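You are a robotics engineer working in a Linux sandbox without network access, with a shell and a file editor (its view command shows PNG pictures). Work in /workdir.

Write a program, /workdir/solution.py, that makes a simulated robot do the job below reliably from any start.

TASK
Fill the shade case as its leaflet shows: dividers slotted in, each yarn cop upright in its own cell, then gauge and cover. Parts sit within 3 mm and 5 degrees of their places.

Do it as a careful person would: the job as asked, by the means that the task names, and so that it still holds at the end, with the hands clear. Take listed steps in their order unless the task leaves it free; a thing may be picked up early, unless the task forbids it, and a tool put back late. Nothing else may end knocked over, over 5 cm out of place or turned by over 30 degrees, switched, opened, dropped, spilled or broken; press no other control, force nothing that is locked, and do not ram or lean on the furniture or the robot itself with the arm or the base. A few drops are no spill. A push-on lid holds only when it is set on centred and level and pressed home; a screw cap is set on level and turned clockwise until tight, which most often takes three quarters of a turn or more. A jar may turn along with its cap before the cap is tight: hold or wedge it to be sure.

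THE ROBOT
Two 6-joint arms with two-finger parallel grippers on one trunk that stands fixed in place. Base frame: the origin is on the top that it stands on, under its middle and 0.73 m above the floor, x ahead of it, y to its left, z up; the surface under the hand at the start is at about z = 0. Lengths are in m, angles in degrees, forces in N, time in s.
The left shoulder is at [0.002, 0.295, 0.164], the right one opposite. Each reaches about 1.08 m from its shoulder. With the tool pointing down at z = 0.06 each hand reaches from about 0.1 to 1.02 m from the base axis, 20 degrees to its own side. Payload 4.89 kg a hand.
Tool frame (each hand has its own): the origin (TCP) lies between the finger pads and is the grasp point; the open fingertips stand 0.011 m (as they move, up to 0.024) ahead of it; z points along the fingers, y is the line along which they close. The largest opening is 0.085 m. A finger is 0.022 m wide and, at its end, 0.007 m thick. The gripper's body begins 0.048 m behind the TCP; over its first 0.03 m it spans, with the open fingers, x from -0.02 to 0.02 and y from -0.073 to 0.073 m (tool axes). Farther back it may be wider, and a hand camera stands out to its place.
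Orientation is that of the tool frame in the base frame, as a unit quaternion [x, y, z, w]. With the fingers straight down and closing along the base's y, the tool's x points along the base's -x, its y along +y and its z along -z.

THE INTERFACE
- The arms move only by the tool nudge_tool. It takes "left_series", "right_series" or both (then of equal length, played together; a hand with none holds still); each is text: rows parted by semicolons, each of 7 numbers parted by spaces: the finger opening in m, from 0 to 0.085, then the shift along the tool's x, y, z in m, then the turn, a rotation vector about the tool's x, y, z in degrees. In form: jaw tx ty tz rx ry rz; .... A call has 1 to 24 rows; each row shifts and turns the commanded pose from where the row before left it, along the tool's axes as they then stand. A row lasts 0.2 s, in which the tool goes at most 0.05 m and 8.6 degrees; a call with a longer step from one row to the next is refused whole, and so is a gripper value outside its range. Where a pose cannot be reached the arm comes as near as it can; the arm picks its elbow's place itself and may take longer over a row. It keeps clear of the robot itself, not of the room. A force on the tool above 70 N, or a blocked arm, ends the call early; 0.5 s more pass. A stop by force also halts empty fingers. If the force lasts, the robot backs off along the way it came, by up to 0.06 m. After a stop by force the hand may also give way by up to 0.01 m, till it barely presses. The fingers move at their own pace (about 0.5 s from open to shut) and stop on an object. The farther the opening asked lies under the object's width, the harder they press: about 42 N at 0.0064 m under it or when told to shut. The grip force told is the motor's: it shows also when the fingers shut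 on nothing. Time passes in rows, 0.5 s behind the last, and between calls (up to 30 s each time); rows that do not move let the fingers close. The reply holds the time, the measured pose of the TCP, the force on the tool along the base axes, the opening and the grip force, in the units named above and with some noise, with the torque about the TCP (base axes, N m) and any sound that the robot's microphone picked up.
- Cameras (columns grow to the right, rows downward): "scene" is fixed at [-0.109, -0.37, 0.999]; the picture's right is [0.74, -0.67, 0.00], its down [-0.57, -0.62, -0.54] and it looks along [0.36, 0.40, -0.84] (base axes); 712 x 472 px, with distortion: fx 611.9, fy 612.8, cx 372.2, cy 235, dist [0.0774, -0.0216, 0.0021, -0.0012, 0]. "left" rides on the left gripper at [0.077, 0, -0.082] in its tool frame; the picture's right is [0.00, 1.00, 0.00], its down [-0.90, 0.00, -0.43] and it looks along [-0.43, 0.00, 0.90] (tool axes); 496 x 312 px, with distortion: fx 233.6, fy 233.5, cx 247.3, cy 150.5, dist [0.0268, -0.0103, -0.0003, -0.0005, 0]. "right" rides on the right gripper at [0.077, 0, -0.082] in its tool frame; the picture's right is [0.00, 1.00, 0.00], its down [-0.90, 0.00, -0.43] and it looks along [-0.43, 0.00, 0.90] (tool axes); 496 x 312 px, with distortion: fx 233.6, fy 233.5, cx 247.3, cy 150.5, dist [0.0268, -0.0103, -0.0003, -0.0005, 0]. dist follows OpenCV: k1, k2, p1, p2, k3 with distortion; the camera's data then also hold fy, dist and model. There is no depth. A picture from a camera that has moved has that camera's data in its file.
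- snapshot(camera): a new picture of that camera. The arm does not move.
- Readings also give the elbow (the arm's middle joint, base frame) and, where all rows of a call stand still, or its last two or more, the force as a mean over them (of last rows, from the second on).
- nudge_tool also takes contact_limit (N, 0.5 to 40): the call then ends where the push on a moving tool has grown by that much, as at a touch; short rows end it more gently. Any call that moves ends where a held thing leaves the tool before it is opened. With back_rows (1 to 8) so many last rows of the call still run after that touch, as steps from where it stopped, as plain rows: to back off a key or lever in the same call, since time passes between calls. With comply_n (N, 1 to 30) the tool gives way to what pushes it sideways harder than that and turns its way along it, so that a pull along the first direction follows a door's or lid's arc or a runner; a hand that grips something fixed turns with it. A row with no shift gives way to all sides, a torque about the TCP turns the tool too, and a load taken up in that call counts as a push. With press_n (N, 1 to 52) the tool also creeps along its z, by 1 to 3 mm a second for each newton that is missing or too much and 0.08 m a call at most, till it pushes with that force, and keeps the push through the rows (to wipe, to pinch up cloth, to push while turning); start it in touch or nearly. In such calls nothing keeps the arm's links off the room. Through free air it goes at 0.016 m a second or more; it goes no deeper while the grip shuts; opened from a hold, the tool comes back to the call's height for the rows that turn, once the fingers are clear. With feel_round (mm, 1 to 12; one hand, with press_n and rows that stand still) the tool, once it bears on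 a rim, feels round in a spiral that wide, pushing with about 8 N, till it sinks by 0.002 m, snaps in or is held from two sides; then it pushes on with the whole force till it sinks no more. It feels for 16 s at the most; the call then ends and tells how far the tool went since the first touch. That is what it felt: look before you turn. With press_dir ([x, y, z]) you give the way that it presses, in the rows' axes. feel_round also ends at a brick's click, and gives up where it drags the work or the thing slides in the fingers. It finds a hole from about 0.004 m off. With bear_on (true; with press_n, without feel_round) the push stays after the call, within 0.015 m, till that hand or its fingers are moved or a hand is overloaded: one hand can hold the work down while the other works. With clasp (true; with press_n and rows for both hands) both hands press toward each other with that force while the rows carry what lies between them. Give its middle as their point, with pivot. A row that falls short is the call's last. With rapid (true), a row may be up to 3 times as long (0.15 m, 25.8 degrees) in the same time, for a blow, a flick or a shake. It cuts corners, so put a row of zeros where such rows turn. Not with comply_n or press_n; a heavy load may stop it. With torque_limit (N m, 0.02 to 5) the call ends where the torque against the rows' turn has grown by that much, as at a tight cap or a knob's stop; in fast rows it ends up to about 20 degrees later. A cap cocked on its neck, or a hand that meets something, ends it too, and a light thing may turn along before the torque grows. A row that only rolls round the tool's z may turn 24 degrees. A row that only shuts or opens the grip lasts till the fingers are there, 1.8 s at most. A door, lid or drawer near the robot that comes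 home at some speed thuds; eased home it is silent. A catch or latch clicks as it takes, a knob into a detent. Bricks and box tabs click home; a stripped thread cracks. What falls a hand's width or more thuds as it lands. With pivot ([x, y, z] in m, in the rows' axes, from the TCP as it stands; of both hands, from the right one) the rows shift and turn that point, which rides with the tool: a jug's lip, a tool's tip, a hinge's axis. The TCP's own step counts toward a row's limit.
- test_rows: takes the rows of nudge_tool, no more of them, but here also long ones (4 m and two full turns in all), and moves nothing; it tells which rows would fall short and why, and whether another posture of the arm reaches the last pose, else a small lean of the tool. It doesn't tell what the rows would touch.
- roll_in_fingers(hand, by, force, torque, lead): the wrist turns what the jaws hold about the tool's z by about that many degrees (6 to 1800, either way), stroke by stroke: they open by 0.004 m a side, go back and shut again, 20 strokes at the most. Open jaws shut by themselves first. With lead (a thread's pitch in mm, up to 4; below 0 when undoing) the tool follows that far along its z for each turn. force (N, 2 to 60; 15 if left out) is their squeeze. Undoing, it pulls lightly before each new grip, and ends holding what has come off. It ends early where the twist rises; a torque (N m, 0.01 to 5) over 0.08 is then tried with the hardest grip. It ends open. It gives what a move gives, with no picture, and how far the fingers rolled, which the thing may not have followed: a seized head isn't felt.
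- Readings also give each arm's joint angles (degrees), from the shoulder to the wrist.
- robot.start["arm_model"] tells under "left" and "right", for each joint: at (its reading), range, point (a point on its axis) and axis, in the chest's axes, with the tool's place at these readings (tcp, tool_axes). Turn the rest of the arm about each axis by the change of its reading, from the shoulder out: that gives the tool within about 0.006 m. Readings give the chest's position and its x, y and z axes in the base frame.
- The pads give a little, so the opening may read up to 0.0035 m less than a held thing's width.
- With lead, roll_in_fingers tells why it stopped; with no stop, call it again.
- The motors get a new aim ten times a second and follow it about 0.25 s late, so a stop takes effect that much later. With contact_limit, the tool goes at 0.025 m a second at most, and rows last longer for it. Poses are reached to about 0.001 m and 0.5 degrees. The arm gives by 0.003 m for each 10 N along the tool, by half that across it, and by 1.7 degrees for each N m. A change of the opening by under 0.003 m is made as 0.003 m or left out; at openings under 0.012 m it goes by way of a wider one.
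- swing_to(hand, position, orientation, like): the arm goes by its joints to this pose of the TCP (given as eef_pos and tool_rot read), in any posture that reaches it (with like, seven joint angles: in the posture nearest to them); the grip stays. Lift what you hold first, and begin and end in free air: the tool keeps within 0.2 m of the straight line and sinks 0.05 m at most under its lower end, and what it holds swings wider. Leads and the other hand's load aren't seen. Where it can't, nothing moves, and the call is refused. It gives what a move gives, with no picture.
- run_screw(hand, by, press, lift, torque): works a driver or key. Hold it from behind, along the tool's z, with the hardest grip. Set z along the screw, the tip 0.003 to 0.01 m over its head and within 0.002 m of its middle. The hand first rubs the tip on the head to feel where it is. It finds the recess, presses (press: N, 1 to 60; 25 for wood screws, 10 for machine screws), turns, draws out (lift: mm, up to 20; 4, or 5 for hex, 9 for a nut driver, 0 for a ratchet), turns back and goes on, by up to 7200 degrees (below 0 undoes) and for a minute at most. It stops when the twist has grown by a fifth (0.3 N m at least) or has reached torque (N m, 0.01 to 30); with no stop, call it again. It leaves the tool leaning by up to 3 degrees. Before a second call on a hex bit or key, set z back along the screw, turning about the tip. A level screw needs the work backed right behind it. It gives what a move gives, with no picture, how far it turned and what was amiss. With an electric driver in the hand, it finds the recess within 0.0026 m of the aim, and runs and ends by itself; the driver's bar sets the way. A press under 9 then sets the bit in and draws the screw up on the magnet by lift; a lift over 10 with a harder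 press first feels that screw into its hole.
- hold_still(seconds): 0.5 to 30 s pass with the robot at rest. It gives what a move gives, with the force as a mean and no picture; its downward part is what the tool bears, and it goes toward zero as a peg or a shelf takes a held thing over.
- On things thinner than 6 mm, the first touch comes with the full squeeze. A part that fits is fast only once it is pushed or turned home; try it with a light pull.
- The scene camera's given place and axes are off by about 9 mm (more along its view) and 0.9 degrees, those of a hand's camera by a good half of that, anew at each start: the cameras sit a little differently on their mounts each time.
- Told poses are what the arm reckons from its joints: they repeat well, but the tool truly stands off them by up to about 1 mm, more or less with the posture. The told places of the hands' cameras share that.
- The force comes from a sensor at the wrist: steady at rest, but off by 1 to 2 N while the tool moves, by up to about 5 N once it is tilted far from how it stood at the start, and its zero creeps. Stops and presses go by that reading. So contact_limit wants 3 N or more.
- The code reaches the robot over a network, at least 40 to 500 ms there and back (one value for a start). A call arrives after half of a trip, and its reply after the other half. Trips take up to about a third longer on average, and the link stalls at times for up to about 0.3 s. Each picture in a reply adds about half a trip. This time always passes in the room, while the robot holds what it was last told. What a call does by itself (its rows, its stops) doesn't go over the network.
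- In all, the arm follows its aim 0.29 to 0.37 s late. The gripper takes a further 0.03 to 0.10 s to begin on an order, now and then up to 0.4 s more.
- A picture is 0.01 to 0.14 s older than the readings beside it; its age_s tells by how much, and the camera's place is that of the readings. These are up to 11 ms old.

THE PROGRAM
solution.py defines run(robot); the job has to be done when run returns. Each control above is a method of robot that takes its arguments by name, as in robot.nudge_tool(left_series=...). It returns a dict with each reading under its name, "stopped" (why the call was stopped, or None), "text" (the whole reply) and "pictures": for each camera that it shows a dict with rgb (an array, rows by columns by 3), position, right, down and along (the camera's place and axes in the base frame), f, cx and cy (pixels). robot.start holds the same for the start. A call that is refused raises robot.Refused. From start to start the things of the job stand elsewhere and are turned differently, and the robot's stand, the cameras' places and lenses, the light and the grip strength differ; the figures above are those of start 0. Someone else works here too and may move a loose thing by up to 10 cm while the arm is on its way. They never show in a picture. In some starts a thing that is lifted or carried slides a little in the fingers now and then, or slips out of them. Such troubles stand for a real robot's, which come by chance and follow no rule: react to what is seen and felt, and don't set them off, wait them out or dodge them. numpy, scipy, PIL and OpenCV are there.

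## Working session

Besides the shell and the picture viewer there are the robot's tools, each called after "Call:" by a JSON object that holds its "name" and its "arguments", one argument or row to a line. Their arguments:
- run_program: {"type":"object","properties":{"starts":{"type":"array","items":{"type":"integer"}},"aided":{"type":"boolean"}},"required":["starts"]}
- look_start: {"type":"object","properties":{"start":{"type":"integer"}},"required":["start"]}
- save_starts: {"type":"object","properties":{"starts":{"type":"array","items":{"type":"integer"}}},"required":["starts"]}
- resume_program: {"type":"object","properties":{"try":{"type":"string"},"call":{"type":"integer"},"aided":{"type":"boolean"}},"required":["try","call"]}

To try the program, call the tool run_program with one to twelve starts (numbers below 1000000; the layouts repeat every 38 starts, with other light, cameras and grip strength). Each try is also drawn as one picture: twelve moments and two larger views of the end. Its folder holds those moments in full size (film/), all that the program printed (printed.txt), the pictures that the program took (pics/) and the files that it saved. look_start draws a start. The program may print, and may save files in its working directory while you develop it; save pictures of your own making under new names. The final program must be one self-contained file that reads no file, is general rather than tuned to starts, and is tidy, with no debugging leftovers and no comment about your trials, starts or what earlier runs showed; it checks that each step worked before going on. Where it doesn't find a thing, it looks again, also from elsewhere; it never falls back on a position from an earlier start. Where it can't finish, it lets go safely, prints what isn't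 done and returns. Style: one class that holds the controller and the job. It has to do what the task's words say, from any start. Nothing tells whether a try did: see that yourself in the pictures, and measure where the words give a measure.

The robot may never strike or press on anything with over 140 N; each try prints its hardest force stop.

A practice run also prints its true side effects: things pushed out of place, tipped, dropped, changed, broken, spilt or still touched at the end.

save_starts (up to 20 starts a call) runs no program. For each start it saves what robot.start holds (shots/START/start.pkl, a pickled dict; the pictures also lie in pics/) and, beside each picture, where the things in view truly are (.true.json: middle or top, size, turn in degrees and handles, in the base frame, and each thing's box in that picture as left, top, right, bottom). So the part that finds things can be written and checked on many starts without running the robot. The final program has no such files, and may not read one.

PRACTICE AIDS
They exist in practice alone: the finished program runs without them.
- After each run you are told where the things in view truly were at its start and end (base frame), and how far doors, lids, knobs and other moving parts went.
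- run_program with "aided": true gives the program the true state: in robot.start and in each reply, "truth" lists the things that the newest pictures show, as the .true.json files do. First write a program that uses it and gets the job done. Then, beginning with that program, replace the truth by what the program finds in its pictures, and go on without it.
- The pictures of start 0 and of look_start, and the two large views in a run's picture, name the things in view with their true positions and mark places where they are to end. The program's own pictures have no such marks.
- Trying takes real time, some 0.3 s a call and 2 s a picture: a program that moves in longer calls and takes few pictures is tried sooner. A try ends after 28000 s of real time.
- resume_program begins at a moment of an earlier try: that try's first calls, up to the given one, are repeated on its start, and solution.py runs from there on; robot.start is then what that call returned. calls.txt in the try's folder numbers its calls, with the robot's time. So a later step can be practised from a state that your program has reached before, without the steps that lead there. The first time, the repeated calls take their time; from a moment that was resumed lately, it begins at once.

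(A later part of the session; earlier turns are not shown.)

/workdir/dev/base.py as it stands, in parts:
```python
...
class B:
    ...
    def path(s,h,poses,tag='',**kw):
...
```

```bash
cd /workdir; cat > /tmp/last.py <<'E'
import sys,glob,cv2,numpy as np,os,re
for k,name in ((1,'a'),):
    ims=[]
    for d in sorted(glob.glob(f'/workdir/runs/{sys.argv[1]}_*')):
        fs=sorted(glob.glob(d+'/pics/*.png'),key=lambda f:int(os.path.basename(f).split('_')[0]))
        print(d[-3:],[os.path.basename(f) for f in fs[-8:]])
        f=fs[-k]
        im=cv2.imread(f); im=cv2.resize(im,(620,390),interpolation=cv2.INTER_CUBIC)
        cv2.putText(im,d.split('start')[-1]+' '+os.path.basename(f),(5,22),0,0.7,(0,0,255),2); ims.append(im)
    while len(ims)%3: ims.append(ims[0]*0)
    cv2.imwrite(f'/workdir/dev/v/last_{name}.png',np.vstack([np.hstack(ims[i:i+3]) for i in range(0,len(ims),3)]))
E
python /tmp/last.py 043; sed -n 1835,2075p solution.py
```

```text
200 ['792_right.png', '794_right.png', '796_right.png', '798_right.png', '800_right.png', '804_left.png', '812_left.png', '822_right.png']
201 ['852_right.png', '855_right.png', '857_right.png', '859_right.png', '861_right.png', '863_right.png', '872_right.png', '882_right.png']
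202 ['745_right.png', '747_right.png', '749_right.png', '751_right.png', '753_right.png', '755_right.png', '764_right.png', '772_right.png']
203 ['990_right.png', '992_right.png', '994_right.png', '996_right.png', '998_right.png', '1000_right.png', '1009_right.png', '1018_right.png']
204 ['798_right.png', '800_right.png', '802_right.png', '804_right.png', '806_right.png', '810_left.png', '818_left.png', '828_right.png']
205 ['729_right.png', '731_right.png', '733_right.png', '735_right.png', '737_right.png', '740_left.png', '749_left.png', '760_right.png']
206 ['845_right.png', '847_right.png', '849_right.png', '851_right.png', '853_right.png', '856_left.png', '864_left.png', '876_right.png']
207 ['801_right.png', '803_right.png', '805_right.png', '807_right.png', '809_right.png', '811_right.png', '819_right.png', '830_right.png']
208 ['826_right.png', '828_right.png', '830_right.png', '832_right.png', '835_right.png', '838_left.png', '846_left.png', '857_right.png']
209 ['891_right.png', '893_right.png', '895_right.png', '897_right.png', '899_right.png', '901_right.png', '910_right.png', '921_right.png']
210 ['678_right.png', '680_right.png', '682_right.png', '684_right.png', '686_right.png', '688_right.png', '696_right.png', '706_right.png']
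211 ['714_right.png', '716_right.png', '718_right.png', '720_right.png', '722_right.png', '724_right.png', '732_right.png', '742_right.png']
        part.failures[hand] += 0.5
        self.let_down(hand)

    def set_down(self, hand, way):
        """Lowers a part until it touches; tells whether that was at the expected height."""
        if self.position(hand, way[0]):
            self.straight(hand, frame(-0.005 * Z) @ way[2], contact_limit=4)
        return self.measured(hand)[2, 3] - way[2][2, 3] < 0.006

    def seat_cover(self, hand, way):
        """Lowers the cover, and each time that it lands on the case's rim a little further to the side that bears."""
        for step in (0.0013, 0.0013, 0.001, 0.001, 0.0013, 0.0008, 0.0008):
            if self.set_down(hand, way) or not self.holding(hand):
                return True
            landed, loads = self.aim[hand], []
            for height in (-0.0015, 0.004):
                self.straight(hand, frame(height * Z) @ landed, 0.002, still=3)
                loads.append(self.wrench(hand))
            way = frame(step * unit(np.cross(Z, (loads[0] - loads[1])[3:]))) @ way
        return False

    def release(self, hand, part, way):
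        """Lets go of a part that has been set down and draws the hand back."""
        part.pose = part.last = self.measured(hand) @ part.grip
        if part.kind == "cop":
            part.pose = part.last = settled("cop", self.case, part.pose)
        self.held[hand] = None
        self.set_jaw(hand, RELEASE[part.kind] + wider(part.kind, part.grip))
        shift = frame((self.aim[hand] - way[2])[:3, 3])
        for pose, step in zip(way[3:], (0.007, 0.015, 0.025)):
            self.straight(hand, shift @ pose, step)

    def level(self, hand, part):
        """Presses the lower edge of a divider or the gauge on the case's front wall, which squares it in the fingers."""
        place = frame((GAUGE_SLOT - 0.004, 0.068 * (part.kind == "gauge"), RIM + SIZE[part.kind][2] / 2), turn(Z, 90))
        plan = self.carry(hand, part, self.ranked(hand, part, "wall", self.case @ place @ np.array([np.eye(4), HALF_TURN]), 0))
        if plan:
            tool = plan.target @ inverse(part.grip)
            self.straight(hand, frame(-0.008 * Z) @ tool, contact_limit=14)
            part.grip = inverse(frame((self.measured(hand) - tool)[2, 3] * Z) @ tool) @ plan.target
            self.straight(hand, way_out(part.kind, plan.target, tool)[0], 0.015)

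    def wrench(self, hand):
        return np.r_[self.state.get(hand + "_mean force", self.state[hand + "_wrist_force"]), self.state[hand + "_wrist_torque"]]

    def slot_in(self, hand, part, target):
        """Feels a divider or the gauge into its grooves, first the end under the camera; tells whether it went home.

        The place of its lower edge is told by five lengths from the grooves' mouth: along it, the two ends sideways
        and the two ends' heights. The loads on it are told in the same way.
        """
        length, _, height = SIZE[part.kind]
        depth = RIM - target[2, 3] + height / 2
        lower_edge = frame(-height / 2 * Z) @ (np.eye(4) if part.grip[0, 0] > 0 else HALF_TURN)
        mouth = frame(depth * Z) @ target @ lower_edge
        to_pose = np.array([[1, 0, 0, 0, 0], [0, 0.5, 0.5, 0, 0], [0, 0, 0, 0.5, 0.5], [0, 0, 0, 0, 0],
                            [0, 0, 0, -1 / length, 1 / length], [0, 1 / length, -1 / length, 0, 0]])

        def tool(place):
            return mouth @ nudged(to_pose @ place) @ inverse(part.grip @ lower_edge)

        def move(place, step=0.002):
            self.straight(hand, tool(place), step / 2, still=2)
            force, torque = (self.wrench(hand) - unloaded).reshape(2, 3)
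            torque = torque + np.cross((self.measured(hand) - mouth)[:3, 3], force)
            return np.r_[force @ mouth[:3, :3], torque @ mouth[:3, :3]] @ to_pose

        def give_way(load):
            place[:3] += np.array([0.00015, 0.0003, 0.0003]) * (load[:3] - np.clip(load[:3], [-1.2, -0.6, -0.6], [1.2, 0.6, 0.6]))

        def lower(end):
            swings, load = [0.0015, -0.0015, 0.0025, -0.0025, 0.0035, -0.0035, 0.005, -0.005], np.zeros(5)
            while load[3:].sum() > 2.2 or place[3 + end] > -0.0039:
                if load[3:].sum() <= 2.2:
                    place[3 + end:] -= 0.0013 if place[3 + end] < 0.002 else place[3 + end]
                elif swings and self.holding(hand):
                    place[1 + end] = swings.pop(0)
                    load = move(place, 0.001)
                else:
                    return False
                give_way(load)
                load = move(place)
            return True

        def push_on():
            while place[0] < 0.008 and move(place)[0] > -2.5:
                place[0] += 0.0011

        def find_groove():
            for swing in (0.0025, 0.004, 0.006):
                push_on()
                plus, minus = (move(np.r_[place[0], side, place[2:]], 0.001)[1:3].sum() for side in (swing, -swing))
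                if minus - plus > 6:
                    place[1] = swing * np.clip((minus + plus) / (minus - plus), -1, 1)
                    return True
            return False

        place = np.array([-0.006, 0, 0, 0.003, 0.015])
        if not (self.straight(hand, frame(0.01 * Z) @ tool(place), 0.015)
                and self.straight(hand, tool(place), contact_limit=4) and self.position(hand, tool(place))):
            return False
        self.send(hand, self.aim[hand][None], still=2)
        unloaded = self.wrench(hand)
        if not lower(0):
            return False
        place[0] += 0.003
        if part.kind != "gauge" and not find_groove():
            return False
        push_on()
        place[0] -= 0.0008
        if not lower(1):
            return False
        wiggles, load = 0, np.zeros(5)
        while self.holding(hand) and wiggles < 8:
            reached = mouth[2, 3] - (self.measured(hand) @ part.grip @ lower_edge)[2, 3]
            push = load[3:].sum()
            if push > 5 and reached > depth - 0.003:
                return True
            if push > 5:
                wiggles += 1
                circle = (0.0008 + 0.0002 * wiggles) * (turn(Z, np.arange(0, 720, 60)) @ X)
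                self.send(hand, np.array([tool(place + (x, y, y * (-1) ** (wiggles // 3), 0, 0)) for x, y, _ in circle]))
            elif place[3:].mean() < -depth - 0.008:
                return False
            else:
                place[3:] = place[3:].mean() - 0.003
            give_way(load)
            load = move(place)
        return False

    # ------------------------------------------------------------ the job

    def make_room(self, part):
        """Moves aside the nearest of the parts that may be in the way of taking this one; tells whether there was one."""
        from_case = ("cop", "gauge") if part.fallen or self.over_case(part) else ()
        others = [other for other in self.parts
                  if other is not part and other.kind in (from_case if other.done else ("cop", "cover"))]
        gaps = [distance_to(shapes(other.kind, other.pose), apply(part.pose, hull(part.kind)[:, :3])).min() for other in others]
        for index in np.argsort(gaps + self.random.uniform(0, 0.01, len(gaps))):
            plans = self.plan(others[index], False) if gaps[index] < 0.08 else []
            if plans:
                hand = self.pick(others[index], plans)
                if hand:
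                    self.put(hand, others[index], False)
                return True
        return False

    def advance(self, part):
        """Takes a part once and brings it to its place, or nearer to being placed. A cover that fell on the case is set aside."""
        home, plans = part.kind != "cover" or self.trued, []
        while not plans:
            part.tries += 1
            if part.tries > 20:
                raise Unfinished(f"the {part.name} could not be brought to its place")
            plans = self.plan(part, home)
            if not plans and (part.tries % 3 == 0 or not self.make_room(part)):
                part.pose, part.tries = None, part.tries + 1
            self.find_missing()
        hand = self.pick(part, plans)
        if hand and part.kind in PLATES and not self.plan_put(hand, part, home):
            hand = self.hand_over(hand, part)
        if hand:
            self.put(hand, part, home)

    def pinch(self, part, goal, yaw):
        """Closes the fingers on a cop in its cell, which slides it to the goal that way; tells whether a cop was felt."""
        poses, held_as = goal @ frame(axes=turn(Z, yaw + grid([0, 180], [0, -6, 6]).sum(1))), grips("cop")[0][0]
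        for hand in HANDS:
            costs, rests = self.judge(hand, way_in("cop", poses, poses @ inverse(held_as)), TAKE["cop"], part)
            for index in np.argsort(costs + np.tile([0, 2, 2], 2))[:3]:
                hover, _, _, grasp, _, _ = way_in("cop", poses[index], poses[index] @ inverse(held_as))
                self.jaw[hand] = TAKE["cop"]
                if np.isfinite(costs[index]) and self.go(hand, hover, rests[index]):
                    felt = False
                    if self.straight(hand, grasp, contact_limit=5) and self.position(hand, grasp):
                        self.set_jaw(hand, WIDTH["cop"] - 0.006)
                        felt = self.opening(hand) > WIDTH["cop"] - 0.003
                        self.set_jaw(hand, TAKE["cop"])
                    self.straight(hand, hover, 0.015)
                    return felt
        return False

    def true_up(self):
        """Measures the cops in the case and slides those that are off to the middles of their cells, until none is."""
        cops, felt = [part for part in self.parts if part.kind == "cop"], set()
        for _ in range(5):
            offsets, pinched = self.measure_cops(), set()
            gaps = {name: np.linalg.norm(offset) for name, offset in offsets.items() if offset is not None}
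            off = [part for part in cops if part.done and (
                gaps.get(part.name, 0) > 0.0018 if part.name in felt else gaps.get(part.name, 1) > 0.0014)]
            for yaw in (45, 135):
                for part in off:
                    offset = offsets[part.name]
                    beyond = -0.5 * offset if offset is not None and part.name in felt else np.zeros(3)
                    if (offset is None or abs(offset @ turn(Z, yaw) @ Y) > 0.0008) and self.pinch(
                            part, frame(beyond) @ self.case @ part.home, yaw):
                        pinched.add(part.name)
            felt |= pinched
            for part in cops:
                if not part.done or (offsets[part.name] is None and part.name not in felt):
                    part.done, part.pose = False, None
            self.trued = all(part.done for part in cops)
            if not (pinched and self.trued):
                break
        self.doubtful = [part.name for part in off if part.done and gaps.get(part.name, 1) > 0.0025]

    def let_down(self, hand):
        """Lowers whatever a hand holds onto what is under it, and lets go."""
        if self.holding(hand):
            above, part, self.held[hand] = self.aim[hand], self.held[hand], None
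            self.straight(hand, frame(-0.4 * Z) @ above, contact_limit=4)
            part.last = self.measured(hand) @ part.grip
            self.set_jaw(hand, RELEASE[part.kind] + wider(part.kind, part.grip))
            self.straight(hand, above, 0.01)

    def over_case(self, part):
        return np.abs(apply(inverse(self.case), apply(part.pose, hull(part.kind)[:, :3]))[:, :2]).max(1).min() < 0.11

    def run(self):
        try:
            self.calibrate()
            self.survey()
            while part := next((part for part in self.parts if not part.done), None):
                if part.kind in ("gauge", "cover") and not (self.trued or self.over_case(part)):
                    self.true_up()
                else:
                    self.advance(part)
                self.find_missing()
        except (Unfinished, self.robot.Refused) as reason:
            print(f"Stopped: {reason}.")
        for hand in HANDS:
            self.let_down(hand)
            self.park(hand)
        if self.doubtful:
            print("May stand a little off the middle of its cell: " + ", ".join(self.doubtful) + ".")
        undone = [part.name for part in self.parts if not part.done]
        print("Not done: " + ", ".join(undone) + "." if undone else "The case is filled and covered.")


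def run(robot):
    ShadeCaseJob(robot).run()
```

View /workdir/dev/v/last_a.png

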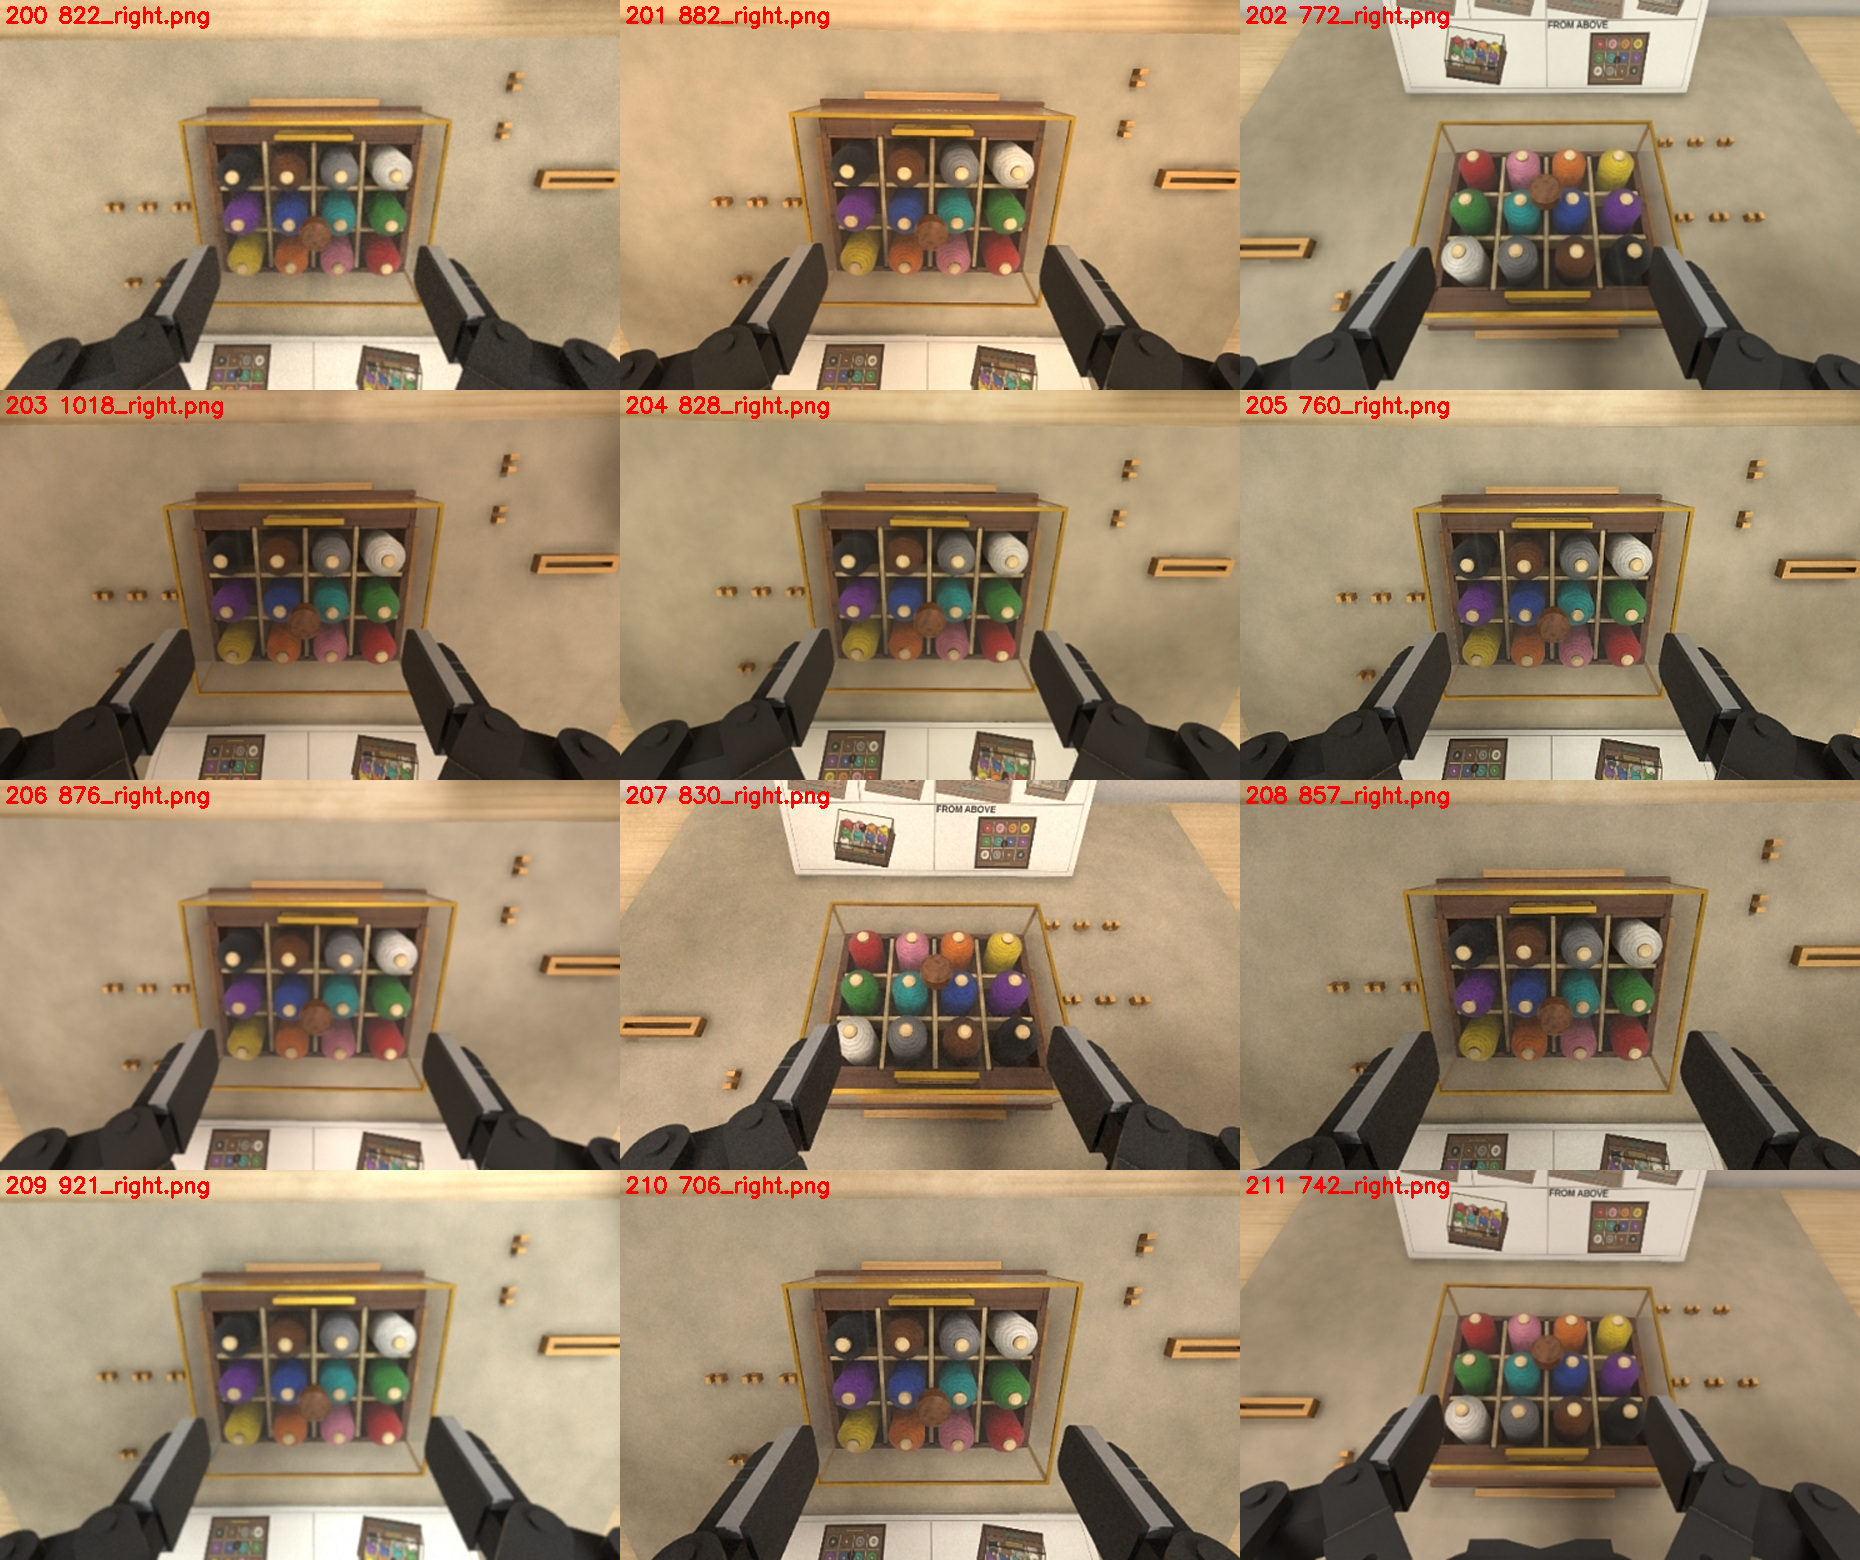

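Call:
{"name": "run_program", "arguments": {
  "starts": [212,213,214,215,216,217,218,219,220,221,222,223]
}}

```text
start 212: the program ran to its end; ended at 1229 s after 672 calls; force stops 0; side effects: none; picture: runs/044_start212/film.png
truly, at the start (base frame, m): long divider middle [0.225, 0.32, 0.026], turned -90.0 degrees; long divider middle [0.275, 0.32, 0.026], turned -90.0 degrees; short divider middle [0.42, -0.12, 0.026], turned 0.0 degrees; short divider middle [0.42, -0.16, 0.026], turned 0.0 degrees; short divider middle [0.42, -0.2, 0.026], turned 0.0 degrees; red yarn cop middle [0.522, -0.281, 0.044], turned 92.0 degrees; pink yarn cop middle [0.202, -0.117, 0.044], turned -146.0 degrees; orange yarn cop middle [0.464, -0.445, 0.018], turned -2.0 degrees; yellow yarn cop middle [0.504, -0.072, 0.044], turned -114.0 degrees; green yarn cop middle [0.302, -0.19, 0.044], turned -117.0 degrees; teal yarn cop middle [0.316, -0.277, 0.044], turned -69.0 degrees; blue yarn cop middle [0.19, -0.025, 0.044], turned 4.0 degrees; purple yarn cop middle [0.125, -0.196, 0.018], turned -94.0 degrees; white yarn cop middle [0.19, -0.361, 0.044], turned 106.0 degrees; grey yarn cop middle [0.252, -0.284, 0.044], turned -36.0 degrees; brown yarn cop middle [0.452, -0.321, 0.044], turned 106.0 degrees
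truly, at the end (base frame, m): long divider middle [0.329, 0.039, 0.032], turned -90.0 degrees; long divider middle [0.379, 0.039, 0.032], turned -90.0 degrees; short divider middle [0.354, 0.039, 0.032], turned 0.0 degrees; short divider middle [0.354, -0.01, 0.032], turned 0.0 degrees; short divider middle [0.354, 0.09, 0.032], turned 0.0 degrees; red yarn cop middle [0.405, 0.114, 0.052], turned 165.0 degrees; pink yarn cop middle [0.404, 0.065, 0.052], turned 81.0 degrees; orange yarn cop middle [0.405, 0.015, 0.052], turned 56.0 degrees; yellow yarn cop middle [0.404, -0.035, 0.052], turned -144.0 degrees; green yarn cop middle [0.355, 0.114, 0.052], turned -78.0 degrees; teal yarn cop middle [0.354, 0.065, 0.052], turned -79.0 degrees; blue yarn cop middle [0.354, 0.014, 0.052], turned 15.0 degrees; purple yarn cop middle [0.355, -0.036, 0.052], turned -154.0 degrees; white yarn cop middle [0.304, 0.115, 0.052], turned -142.0 degrees; grey yarn cop middle [0.305, 0.064, 0.052], turned 39.0 degrees; brown yarn cop middle [0.306, 0.014, 0.052], turned -160.0 degrees
The case is filled and covered.

start 213: the program ran to its end; ended at 1740 s after 883 calls; force stops 0; side effects: none; picture: runs/044_start213/film.png
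truly, at the start (base frame, m): long divider middle [0.176, 0.27, 0.026], turned -90.0 degrees; long divider middle [0.226, 0.27, 0.026], turned -90.0 degrees; short divider middle [0.371, -0.17, 0.026], turned 0.0 degrees; short divider middle [0.371, -0.21, 0.026], turned 0.0 degrees; short divider middle [0.371, -0.25, 0.026], turned 0.0 degrees; red yarn cop middle [0.224, -0.26, 0.044], turned -130.0 degrees; pink yarn cop middle [0.25, -0.36, 0.044], turned 69.0 degrees; orange yarn cop middle [0.33, -0.288, 0.044], turned 80.0 degrees; yellow yarn cop middle [0.487, -0.235, 0.044], turned 168.0 degrees; green yarn cop middle [0.191, -0.329, 0.027], turned -63.0 degrees; teal yarn cop middle [0.312, -0.397, 0.044], turned -5.0 degrees; blue yarn cop middle [0.14, 0.049, 0.044], turned 132.0 degrees; white yarn cop middle [0.396, -0.437, 0.044], turned -177.0 degrees; grey yarn cop middle [0.478, -0.114, 0.044], turned 108.0 degrees; brown yarn cop middle [0.47, -0.329, 0.044], turned 180.0 degrees; black yarn cop middle [0.08, -0.123, 0.018], turned -92.0 degrees
truly, at the end (base frame, m): long divider middle [0.281, -0.011, 0.032], turned -90.0 degrees; long divider middle [0.331, -0.01, 0.032], turned -90.0 degrees; short divider middle [0.306, 0.04, 0.032], turned 0.0 degrees; short divider middle [0.306, -0.01, 0.032], turned 0.0 degrees; short divider middle [0.306, -0.06, 0.032], turned 0.0 degrees; red yarn cop middle [0.354, 0.065, 0.052], turned -119.0 degrees; pink yarn cop middle [0.355, 0.014, 0.052], turned -146.0 degrees; orange yarn cop middle [0.355, -0.036, 0.052], turned 80.0 degrees; yellow yarn cop middle [0.355, -0.086, 0.052], turned -134.0 degrees; green yarn cop middle [0.305, 0.064, 0.052], turned 131.0 degrees; teal yarn cop middle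 [0.305, 0.015, 0.052], turned 154.0 degrees; blue yarn cop middle [0.305, -0.036, 0.052], turned 115.0 degrees; purple yarn cop middle [0.306, -0.086, 0.052], turned 33.0 degrees; white yarn cop middle [0.255, 0.064, 0.052], turned -30.0 degrees; grey yarn cop middle [0.256, 0.013, 0.052], turned 146.0 degrees; brown yarn cop middle [0.255, -0.036, 0.052], turned -87.0 degrees
Lost hold of the black cop.
The case is filled and covered.

start 214: the program ran to its end; ended at 1387 s after 720 calls; force stops 0; side effects: none; picture: runs/044_start214/film.png
truly, at the start (base frame, m): long divider middle [0.225, 0.27, 0.026], turned -90.0 degrees; long divider middle [0.275, 0.27, 0.026], turned -90.0 degrees; short divider middle [0.42, -0.17, 0.026], turned 0.0 degrees; short divider middle [0.42, -0.21, 0.026], turned 0.0 degrees; short divider middle [0.42, -0.25, 0.026], turned 0.0 degrees; red yarn cop middle [0.37, -0.365, 0.044], turned 176.0 degrees; pink yarn cop middle [0.4, -0.489, 0.018], turned 0.0 degrees; orange yarn cop middle [0.194, -0.009, 0.044], turned 38.0 degrees; yellow yarn cop middle [0.505, -0.396, 0.044], turned -143.0 degrees; green yarn cop middle [0.203, -0.392, 0.044], turned 28.0 degrees; teal yarn cop middle [0.328, -0.496, 0.018], turned 0.0 degrees; blue yarn cop middle [0.191, -0.169, 0.044], turned -111.0 degrees; purple yarn cop middle [0.488, -0.319, 0.044], turned -176.0 degrees; white yarn cop middle [0.269, -0.187, 0.044], turned -115.0 degrees; grey yarn cop middle [0.525, -0.105, 0.044], turned -134.0 degrees; brown yarn cop middle [0.303, -0.322, 0.044], turned -96.0 degrees
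truly, at the end (base frame, m): long divider middle [0.329, -0.01, 0.032], turned -90.0 degrees; long divider middle [0.379, -0.01, 0.032], turned -90.0 degrees; short divider middle [0.354, -0.009, 0.032], turned 0.0 degrees; short divider middle [0.354, 0.04, 0.032], turned 0.0 degrees; short divider middle [0.354, -0.06, 0.032], turned 0.0 degrees; red yarn cop middle [0.404, 0.065, 0.052], turned -155.0 degrees; pink yarn cop middle [0.404, 0.015, 0.052], turned 146.0 degrees; orange yarn cop middle [0.404, -0.035, 0.052], turned 46.0 degrees; yellow yarn cop middle [0.405, -0.085, 0.052], turned -97.0 degrees; green yarn cop middle [0.354, 0.065, 0.052], turned -110.0 degrees; teal yarn cop middle [0.353, 0.015, 0.052], turned -118.0 degrees; blue yarn cop middle [0.355, -0.036, 0.052], turned -70.0 degrees; purple yarn cop middle [0.354, -0.085, 0.052], turned -106.0 degrees; white yarn cop middle [0.305, 0.065, 0.052], turned -108.0 degrees; grey yarn cop middle [0.304, 0.016, 0.052], turned -94.0 degrees; brown yarn cop middle [0.304, -0.034, 0.052], turned -7.0 degrees
The case is filled and covered.

start 215: the program ran to its end; ended at 1704 s after 757 calls; force stops 0; side effects: none; picture: runs/044_start215/film.png
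truly, at the start (base frame, m): long divider middle [0.225, 0.32, 0.026], turned -90.0 degrees; long divider middle [0.275, 0.32, 0.026], turned -90.0 degrees; short divider middle [0.42, -0.12, 0.026], turned 0.0 degrees; short divider middle [0.42, -0.16, 0.026], turned 0.0 degrees; short divider middle [0.42, -0.2, 0.026], turned 0.0 degrees; red yarn cop middle [0.312, -0.27, 0.044], turned 86.0 degrees; pink yarn cop middle [0.201, -0.019, 0.044], turned -159.0 degrees; orange yarn cop middle [0.378, -0.273, 0.044], turned -38.0 degrees; yellow yarn cop middle [0.45, -0.444, 0.018], turned -178.0 degrees; green yarn cop middle [0.129, -0.299, 0.018], turned 93.0 degrees; teal yarn cop middle [0.25, -0.333, 0.044], turned -139.0 degrees; blue yarn cop middle [0.222, -0.447, 0.018], turned 2.0 degrees; purple yarn cop middle [0.37, -0.36, 0.044], turned -155.0 degrees; white yarn cop middle [0.511, -0.359, 0.044], turned 169.0 degrees; grey yarn cop middle [0.508, -0.038, 0.044], turned 131.0 degrees; brown yarn cop middle [0.231, -0.185, 0.044], turned 176.0 degrees
truly, at the end (base frame, m): long divider middle [0.33, 0.04, 0.032], turned -90.0 degrees; long divider middle [0.38, 0.04, 0.032], turned -90.0 degrees; short divider middle [0.354, 0.04, 0.032], turned 0.0 degrees; short divider middle [0.354, 0.09, 0.032], turned 0.0 degrees; short divider middle [0.354, -0.01, 0.032], turned 0.0 degrees; red yarn cop middle [0.404, 0.114, 0.052], turned 106.0 degrees; pink yarn cop middle [0.404, 0.064, 0.052], turned -172.0 degrees; orange yarn cop middle [0.405, 0.015, 0.052], turned 2.0 degrees; yellow yarn cop middle [0.405, -0.035, 0.052], turned 10.0 degrees; green yarn cop middle [0.355, 0.115, 0.052], turned -79.0 degrees; teal yarn cop middle [0.355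, 0.065, 0.052], turned 39.0 degrees; blue yarn cop middle [0.356, 0.014, 0.052], turned -125.0 degrees; purple yarn cop middle [0.355, -0.035, 0.052], turned -125.0 degrees; white yarn cop middle [0.305, 0.116, 0.052], turned -82.0 degrees; grey yarn cop middle [0.305, 0.065, 0.052], turned -169.0 degrees; brown yarn cop middle [0.304, 0.015, 0.052], turned 93.0 degrees
Lost hold of the yellow cop.
Lost hold of the blue cop.
The case is filled and covered.

start 216: the program ran to its end; ended at 1572 s after 736 calls; force stops 0; side effects: none; picture: runs/044_start216/film.png
truly, at the start (base frame, m): long divider middle [0.225, 0.32, 0.026], turned -90.0 degrees; long divider middle [0.275, 0.32, 0.026], turned -90.0 degrees; short divider middle [0.42, -0.12, 0.026], turned 0.0 degrees; short divider middle [0.42, -0.16, 0.026], turned 0.0 degrees; short divider middle [0.42, -0.2, 0.026], turned 0.0 degrees; red yarn cop middle [0.318, -0.289, 0.044], turned -144.0 degrees; pink yarn cop middle [0.209, 0.078, 0.044], turned 151.0 degrees; orange yarn cop middle [0.135, -0.296, 0.018], turned -90.0 degrees; yellow yarn cop middle [0.414, -0.243, 0.044], turned 79.0 degrees; green yarn cop middle [0.235, -0.203, 0.044], turned 145.0 degrees; teal yarn cop middle [0.203, 0.003, 0.044], turned -171.0 degrees; blue yarn cop middle [0.217, -0.444, 0.018], turned -179.0 degrees; purple yarn cop middle [0.253, -0.269, 0.044], turned 167.0 degrees; white yarn cop middle [0.358, -0.449, 0.018], turned 177.0 degrees; grey yarn cop middle [0.514, 0.097, 0.044], turned 156.0 degrees; brown yarn cop middle [0.52, -0.345, 0.044], turned 104.0 degrees
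truly, at the end (base frame, m): long divider middle [0.331, 0.039, 0.032], turned -90.0 degrees; long divider middle [0.381, 0.039, 0.032], turned -90.0 degrees; short divider middle [0.356, -0.011, 0.032], turned 0.0 degrees; short divider middle [0.355, 0.089, 0.032], turned 0.0 degrees; short divider middle [0.356, 0.04, 0.032], turned 0.0 degrees; red yarn cop middle [0.406, 0.114, 0.052], turned -119.0 degrees; pink yarn cop middle [0.406, 0.064, 0.052], turned 122.0 degrees; orange yarn cop middle [0.405, 0.015, 0.052], turned -127.0 degrees; yellow yarn cop middle [0.406, -0.036, 0.052], turned 46.0 degrees; green yarn cop middle [0.356, 0.115, 0.052], turned -173.0 degrees; teal yarn cop middle [0.355, 0.064, 0.052], turned 174.0 degrees; blue yarn cop middle [0.356, 0.015, 0.052], turned 67.0 degrees; purple yarn cop middle [0.355, -0.035, 0.052], turned 156.0 degrees; white yarn cop middle [0.306, 0.115, 0.052], turned -115.0 degrees; grey yarn cop middle [0.305, 0.065, 0.052], turned -153.0 degrees; brown yarn cop middle [0.305, 0.015, 0.052], turned 124.0 degrees
The case is filled and covered.

start 217: the program ran to its end; ended at 1384 s after 731 calls; force stops 0; side effects: none; picture: runs/044_start217/film.png
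truly, at the start (base frame, m): long divider middle [0.225, 0.37, 0.026], turned -90.0 degrees; long divider middle [0.275, 0.37, 0.026], turned -90.0 degrees; short divider middle [0.42, -0.07, 0.026], turned 0.0 degrees; short divider middle [0.42, -0.11, 0.026], turned 0.0 degrees; short divider middle [0.42, -0.15, 0.026], turned 0.0 degrees; pink yarn cop middle [0.127, -0.211, 0.018], turned -93.0 degrees; orange yarn cop middle [0.126, -0.067, 0.018], turned 91.0 degrees; yellow yarn cop middle [0.513, -0.329, 0.044], turned 18.0 degrees; green yarn cop middle [0.536, -0.149, 0.044], turned -3.0 degrees; teal yarn cop middle [0.494, 0.083, 0.044], turned -37.0 degrees; blue yarn cop middle [0.369, -0.299, 0.044], turned -39.0 degrees; purple yarn cop middle [0.209, -0.132, 0.044], turned 47.0 degrees; white yarn cop middle [0.473, -0.272, 0.044], turned 175.0 degrees; grey yarn cop middle [0.189, 0.214, 0.044], turned -6.0 degrees; brown yarn cop middle [0.401, -0.217, 0.044], turned 87.0 degrees; black yarn cop middle [0.123, 0.089, 0.018], turned 89.0 degrees
truly, at the end (base frame, m): long divider middle [0.33, 0.09, 0.032], turned -90.0 degrees; long divider middle [0.38, 0.09, 0.032], turned -90.0 degrees; short divider middle [0.354, 0.09, 0.032], turned 0.0 degrees; short divider middle [0.354, 0.039, 0.032], turned 0.0 degrees; short divider middle [0.355, 0.14, 0.032], turned 0.0 degrees; red yarn cop middle [0.406, 0.165, 0.052], turned 6.0 degrees; pink yarn cop middle [0.405, 0.116, 0.052], turned -58.0 degrees; orange yarn cop middle [0.405, 0.064, 0.052], turned -12.0 degrees; yellow yarn cop middle [0.406, 0.015, 0.052], turned 93.0 degrees; green yarn cop middle [0.355, 0.166, 0.052], turned -2.0 degrees; teal yarn cop middle [0.355, 0.114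, 0.052], turned -20.0 degrees; blue yarn cop middle [0.354, 0.065, 0.052], turned 13.0 degrees; purple yarn cop middle [0.356, 0.016, 0.052], turned -60.0 degrees; white yarn cop middle [0.306, 0.165, 0.052], turned -73.0 degrees; grey yarn cop middle [0.306, 0.115, 0.052], turned -24.0 degrees; brown yarn cop middle [0.305, 0.065, 0.052], turned 156.0 degrees
The case is filled and covered.

start 218: the program ran to its end; ended at 1405 s after 736 calls; force stops 0; side effects: none; picture: runs/044_start218/film.png
truly, at the start (base frame, m): long divider middle [0.225, 0.32, 0.026], turned -90.0 degrees; long divider middle [0.275, 0.32, 0.026], turned -90.0 degrees; short divider middle [0.42, -0.12, 0.026], turned 0.0 degrees; short divider middle [0.42, -0.16, 0.026], turned 0.0 degrees; short divider middle [0.42, -0.2, 0.026], turned 0.0 degrees; red yarn cop middle [0.304, -0.324, 0.044], turned 43.0 degrees; orange yarn cop middle [0.194, 0.085, 0.044], turned 156.0 degrees; yellow yarn cop middle [0.333, -0.25, 0.044], turned -41.0 degrees; green yarn cop middle [0.213, -0.386, 0.044], turned 5.0 degrees; teal yarn cop middle [0.122, -0.175, 0.018], turned 86.0 degrees; blue yarn cop middle [0.19, -0.023, 0.044], turned -141.0 degrees; purple yarn cop middle [0.496, -0.038, 0.044], turned -150.0 degrees; white yarn cop middle [0.534, -0.24, 0.044], turned 99.0 degrees; grey yarn cop middle [0.491, -0.337, 0.044], turned -137.0 degrees; brown yarn cop middle [0.329, -0.446, 0.018], turned 1.0 degrees; black yarn cop middle [0.122, -0.294, 0.018], turned -87.0 degrees
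truly, at the end (base frame, m): long divider middle [0.33, 0.04, 0.032], turned -90.0 degrees; long divider middle [0.38, 0.04, 0.032], turned -90.0 degrees; short divider middle [0.354, 0.04, 0.032], turned 0.0 degrees; short divider middle [0.354, 0.09, 0.032], turned 0.0 degrees; short divider middle [0.354, -0.01, 0.032], turned 0.0 degrees; red yarn cop middle [0.405, 0.114, 0.052], turned 79.0 degrees; pink yarn cop middle [0.405, 0.064, 0.052], turned 19.0 degrees; orange yarn cop middle [0.404, 0.015, 0.052], turned 144.0 degrees; yellow yarn cop middle [0.405, -0.035, 0.052], turned 12.0 degrees; green yarn cop middle [0.354, 0.115, 0.052], turned 153.0 degrees; teal yarn cop middle [0.354, 0.065, 0.052], turned -49.0 degrees; blue yarn cop middle [0.355, 0.015, 0.052], turned 169.0 degrees; purple yarn cop middle [0.354, -0.034, 0.052], turned -145.0 degrees; white yarn cop middle [0.304, 0.115, 0.052], turned 116.0 degrees; grey yarn cop middle [0.304, 0.064, 0.052], turned -95.0 degrees; brown yarn cop middle [0.304, 0.015, 0.052], turned 154.0 degrees
The case is filled and covered.

start 219: the program ran to its end; ended at 1457 s after 713 calls; force stops 0; side effects: none; picture: runs/044_start219/film.png
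truly, at the start (base frame, m): long divider middle [0.225, 0.32, 0.026], turned -90.0 degrees; long divider middle [0.275, 0.32, 0.026], turned -90.0 degrees; short divider middle [0.42, -0.12, 0.026], turned 0.0 degrees; short divider middle [0.42, -0.16, 0.026], turned 0.0 degrees; short divider middle [0.42, -0.2, 0.026], turned 0.0 degrees; red yarn cop middle [0.222, -0.232, 0.044], turned -110.0 degrees; pink yarn cop middle [0.2, -0.047, 0.044], turned -86.0 degrees; orange yarn cop middle [0.26, -0.363, 0.044], turned 81.0 degrees; yellow yarn cop middle [0.491, 0.008, 0.044], turned 93.0 degrees; green yarn cop middle [0.377, -0.342, 0.044], turned 175.0 degrees; teal yarn cop middle [0.5, -0.058, 0.044], turned -94.0 degrees; blue yarn cop middle [0.193, 0.033, 0.044], turned -118.0 degrees; purple yarn cop middle [0.198, -0.455, 0.018], turned -179.0 degrees; white yarn cop middle [0.388, -0.45, 0.018], turned 177.0 degrees; grey yarn cop middle [0.405, -0.28, 0.044], turned 12.0 degrees; brown yarn cop middle [0.48, -0.453, 0.018], turned -5.0 degrees
truly, at the end (base frame, m): long divider middle [0.329, 0.04, 0.032], turned -90.0 degrees; long divider middle [0.379, 0.039, 0.032], turned -90.0 degrees; short divider middle [0.354, 0.09, 0.032], turned 0.0 degrees; short divider middle [0.354, 0.04, 0.032], turned 0.0 degrees; short divider middle [0.354, -0.01, 0.032], turned 0.0 degrees; red yarn cop middle [0.404, 0.114, 0.052], turned -99.0 degrees; pink yarn cop middle [0.406, 0.065, 0.052], turned -52.0 degrees; orange yarn cop middle [0.405, 0.014, 0.052], turned -130.0 degrees; yellow yarn cop middle [0.405, -0.036, 0.052], turned 92.0 degrees; green yarn cop middle [0.355, 0.113, 0.052], turned -153.0 degrees; teal yarn cop middle [0.355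, 0.064, 0.052], turned -63.0 degrees; blue yarn cop middle [0.355, 0.013, 0.052], turned -140.0 degrees; purple yarn cop middle [0.354, -0.036, 0.052], turned -5.0 degrees; white yarn cop middle [0.306, 0.115, 0.052], turned 34.0 degrees; grey yarn cop middle [0.305, 0.064, 0.052], turned 58.0 degrees; brown yarn cop middle [0.305, 0.015, 0.052], turned 57.0 degrees
The case is filled and covered.

start 220: the program ran to its end; ended at 1404 s after 755 calls; force stops 0; side effects: none; picture: runs/044_start220/film.png
truly, at the start (base frame, m): long divider middle [0.225, 0.37, 0.026], turned -90.0 degrees; long divider middle [0.275, 0.37, 0.026], turned -90.0 degrees; short divider middle [0.42, -0.07, 0.026], turned 0.0 degrees; short divider middle [0.42, -0.11, 0.026], turned 0.0 degrees; short divider middle [0.42, -0.15, 0.026], turned 0.0 degrees; red yarn cop middle [0.436, -0.23, 0.044], turned -56.0 degrees; pink yarn cop middle [0.51, 0.039, 0.044], turned -7.0 degrees; orange yarn cop middle [0.362, -0.204, 0.044], turned -155.0 degrees; yellow yarn cop middle [0.505, -0.39, 0.018], turned 178.0 degrees; green yarn cop middle [0.254, -0.329, 0.044], turned -35.0 degrees; teal yarn cop middle [0.551, -0.196, 0.044], turned -2.0 degrees; white yarn cop middle [0.443, -0.322, 0.044], turned -156.0 degrees; black yarn cop middle [0.082, -0.197, 0.035], turned -124.0 degrees; brass wraps gauge middle [0.33, 0.39, 0.032], turned -90.0 degrees; clear case cover middle [0.474, 0.456, 0.062], turned -107.0 degrees; shade case leaflet middle [0.666, 0.09, 0.142], turned -90.0 degrees
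truly, at the end (base frame, m): long divider middle [0.329, 0.09, 0.032], turned -90.0 degrees; long divider middle [0.379, 0.09, 0.032], turned -90.0 degrees; short divider middle [0.354, 0.14, 0.032], turned 0.0 degrees; short divider middle [0.354, 0.09, 0.032], turned 0.0 degrees; short divider middle [0.354, 0.04, 0.032], turned 0.0 degrees; red yarn cop middle [0.404, 0.164, 0.052], turned -47.0 degrees; pink yarn cop middle [0.404, 0.114, 0.052], turned -6.0 degrees; orange yarn cop middle [0.404, 0.064, 0.052], turned -101.0 degrees; yellow yarn cop middle [0.406, 0.015, 0.052], turned -11.0 degrees; green yarn cop middle [0.354, 0.165, 0.052], turned 96.0 degrees; teal yarn cop middle [0.354, 0.115, 0.052], turned 96.0 degrees; blue yarn cop middle [0.356, 0.065, 0.052], turned -118.0 degrees; purple yarn cop middle [0.356, 0.015, 0.052], turned 18.0 degrees; white yarn cop middle [0.305, 0.165, 0.052], turned -93.0 degrees; grey yarn cop middle [0.305, 0.115, 0.052], turned -106.0 degrees; brown yarn cop middle [0.305, 0.065, 0.052], turned 108.0 degrees
The case is filled and covered.

start 221: the program ran to its end; ended at 1321 s after 740 calls; force stops 0; side effects: none; picture: runs/044_start221/film.png
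truly, at the start (base frame, m): long divider middle [0.225, 0.32, 0.026], turned -90.0 degrees; long divider middle [0.275, 0.32, 0.026], turned -90.0 degrees; short divider middle [0.42, -0.12, 0.026], turned 0.0 degrees; short divider middle [0.42, -0.16, 0.026], turned 0.0 degrees; short divider middle [0.42, -0.2, 0.026], turned 0.0 degrees; red yarn cop middle [0.536, -0.312, 0.044], turned 161.0 degrees; pink yarn cop middle [0.193, -0.044, 0.044], turned 84.0 degrees; orange yarn cop middle [0.305, -0.455, 0.018], turned 180.0 degrees; yellow yarn cop middle [0.307, -0.196, 0.044], turned -141.0 degrees; green yarn cop middle [0.199, -0.383, 0.044], turned -144.0 degrees; teal yarn cop middle [0.533, -0.219, 0.044], turned -150.0 degrees; blue yarn cop middle [0.188, -0.192, 0.044], turned -92.0 degrees; purple yarn cop middle [0.374, -0.28, 0.044], turned 75.0 degrees; white yarn cop middle [0.434, -0.311, 0.044], turned -21.0 degrees; grey yarn cop middle [0.297, -0.283, 0.044], turned 106.0 degrees; brown yarn cop middle [0.372, -0.385, 0.044], turned -168.0 degrees
truly, at the end (base frame, m): long divider middle [0.329, 0.04, 0.032], turned -90.0 degrees; long divider middle [0.379, 0.04, 0.032], turned -90.0 degrees; short divider middle [0.354, -0.01, 0.032], turned 0.0 degrees; short divider middle [0.354, 0.04, 0.032], turned 0.0 degrees; short divider middle [0.354, 0.09, 0.032], turned 0.0 degrees; red yarn cop middle [0.405, 0.115, 0.052], turned -166.0 degrees; pink yarn cop middle [0.405, 0.065, 0.052], turned 60.0 degrees; orange yarn cop middle [0.404, 0.015, 0.052], turned 28.0 degrees; yellow yarn cop middle [0.405, -0.035, 0.052], turned -170.0 degrees; green yarn cop middle [0.355, 0.115, 0.052], turned 15.0 degrees; teal yarn cop middle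 [0.355, 0.065, 0.052], turned -72.0 degrees; blue yarn cop middle [0.354, 0.015, 0.052], turned -172.0 degrees; purple yarn cop middle [0.354, -0.035, 0.052], turned 113.0 degrees; white yarn cop middle [0.305, 0.114, 0.052], turned 17.0 degrees; grey yarn cop middle [0.304, 0.066, 0.052], turned 114.0 degrees; brown yarn cop middle [0.304, 0.015, 0.052], turned -96.0 degrees
The case is filled and covered.

start 222: the program ran to its end; ended at 1520 s after 808 calls; force stops 0; side effects: none; picture: runs/044_start222/film.png
truly, at the start (base frame, m): long divider middle [0.225, 0.32, 0.026], turned -90.0 degrees; long divider middle [0.275, 0.32, 0.026], turned -90.0 degrees; short divider middle [0.42, -0.12, 0.026], turned 0.0 degrees; short divider middle [0.42, -0.16, 0.026], turned 0.0 degrees; short divider middle [0.42, -0.2, 0.026], turned 0.0 degrees; red yarn cop middle [0.379, -0.36, 0.044], turned -46.0 degrees; pink yarn cop middle [0.5, -0.07, 0.044], turned 116.0 degrees; orange yarn cop middle [0.497, -0.341, 0.044], turned 17.0 degrees; yellow yarn cop middle [0.239, -0.283, 0.044], turned -165.0 degrees; teal yarn cop middle [0.492, -0.245, 0.044], turned 5.0 degrees; blue yarn cop middle [0.2, 0.004, 0.044], turned -170.0 degrees; purple yarn cop middle [0.125, -0.1, 0.018], turned 92.0 degrees; white yarn cop middle [0.238, -0.362, 0.044], turned -22.0 degrees; grey yarn cop middle [0.35, -0.251, 0.044], turned -94.0 degrees; brown yarn cop middle [0.126, -0.228, 0.018], turned 93.0 degrees; black yarn cop middle [0.263, -0.194, 0.044], turned -139.0 degrees
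truly, at the end (base frame, m): long divider middle [0.329, 0.039, 0.032], turned -90.0 degrees; long divider middle [0.379, 0.039, 0.032], turned -90.0 degrees; short divider middle [0.354, 0.089, 0.032], turned 0.0 degrees; short divider middle [0.354, 0.04, 0.032], turned 0.0 degrees; short divider middle [0.354, -0.011, 0.032], turned 0.0 degrees; red yarn cop middle [0.404, 0.114, 0.052], turned 4.0 degrees; pink yarn cop middle [0.405, 0.065, 0.052], turned 145.0 degrees; orange yarn cop middle [0.405, 0.014, 0.052], turned 74.0 degrees; yellow yarn cop middle [0.404, -0.035, 0.052], turned -169.0 degrees; green yarn cop middle [0.355, 0.114, 0.052], turned 99.0 degrees; teal yarn cop middle [0.355, 0.064, 0.052], turned 74.0 degrees; blue yarn cop middle [0.355, 0.015, 0.052], turned -166.0 degrees; purple yarn cop middle [0.354, -0.035, 0.052], turned 17.0 degrees; white yarn cop middle [0.304, 0.115, 0.052], turned 151.0 degrees; grey yarn cop middle [0.305, 0.064, 0.052], turned -79.0 degrees; brown yarn cop middle [0.305, 0.015, 0.052], turned -33.0 degrees
Lost hold of the green cop.
Lost hold of the cover.
The case is filled and covered.

start 223: the program ran to its end; ended at 1389 s after 739 calls; force stops 0; side effects: none; picture: runs/044_start223/film.png
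truly, at the start (base frame, m): short divider middle [0.42, -0.12, 0.026], turned 0.0 degrees; short divider middle [0.42, -0.16, 0.026], turned 0.0 degrees; short divider middle [0.42, -0.2, 0.026], turned 0.0 degrees; red yarn cop middle [0.262, -0.35, 0.044], turned -15.0 degrees; pink yarn cop middle [0.187, -0.325, 0.044], turned 116.0 degrees; orange yarn cop middle [0.129, -0.268, 0.018], turned -90.0 degrees; yellow yarn cop middle [0.508, -0.363, 0.044], turned 8.0 degrees; green yarn cop middle [0.52, -0.265, 0.044], turned 38.0 degrees; teal yarn cop middle [0.336, -0.297, 0.044], turned 73.0 degrees; blue yarn cop middle [0.258, -0.24, 0.044], turned 69.0 degrees; purple yarn cop middle [0.198, 0.03, 0.044], turned 24.0 degrees; white yarn cop middle [0.434, -0.339, 0.044], turned -90.0 degrees; grey yarn cop middle [0.442, -0.272, 0.044], turned 30.0 degrees; brown yarn cop middle [0.369, -0.437, 0.018], turned 180.0 degrees; black yarn cop middle [0.123, -0.072, 0.018], turned -94.0 degrees; brass wraps gauge middle [0.33, 0.34, 0.032], turned -90.0 degrees
truly, at the end (base frame, m): long divider middle [0.329, 0.039, 0.032], turned -90.0 degrees; long divider middle [0.379, 0.039, 0.032], turned -90.0 degrees; short divider middle [0.354, 0.089, 0.032], turned 0.0 degrees; short divider middle [0.354, 0.039, 0.032], turned 0.0 degrees; short divider middle [0.354, -0.011, 0.032], turned 0.0 degrees; red yarn cop middle [0.404, 0.114, 0.052], turned -101.0 degrees; pink yarn cop middle [0.405, 0.065, 0.052], turned 23.0 degrees; orange yarn cop middle [0.405, 0.014, 0.052], turned 162.0 degrees; yellow yarn cop middle [0.404, -0.035, 0.052], turned 54.0 degrees; green yarn cop middle [0.355, 0.114, 0.052], turned 93.0 degrees; teal yarn cop middle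 [0.353, 0.064, 0.052], turned 168.0 degrees; blue yarn cop middle [0.355, 0.014, 0.052], turned 126.0 degrees; purple yarn cop middle [0.354, -0.035, 0.052], turned 0.0 degrees; white yarn cop middle [0.305, 0.114, 0.052], turned -9.0 degrees; grey yarn cop middle [0.304, 0.065, 0.052], turned 114.0 degrees; brown yarn cop middle [0.305, 0.015, 0.052], turned 3.0 degrees
Lost hold of the grey cop.
The case is filled and covered.
```

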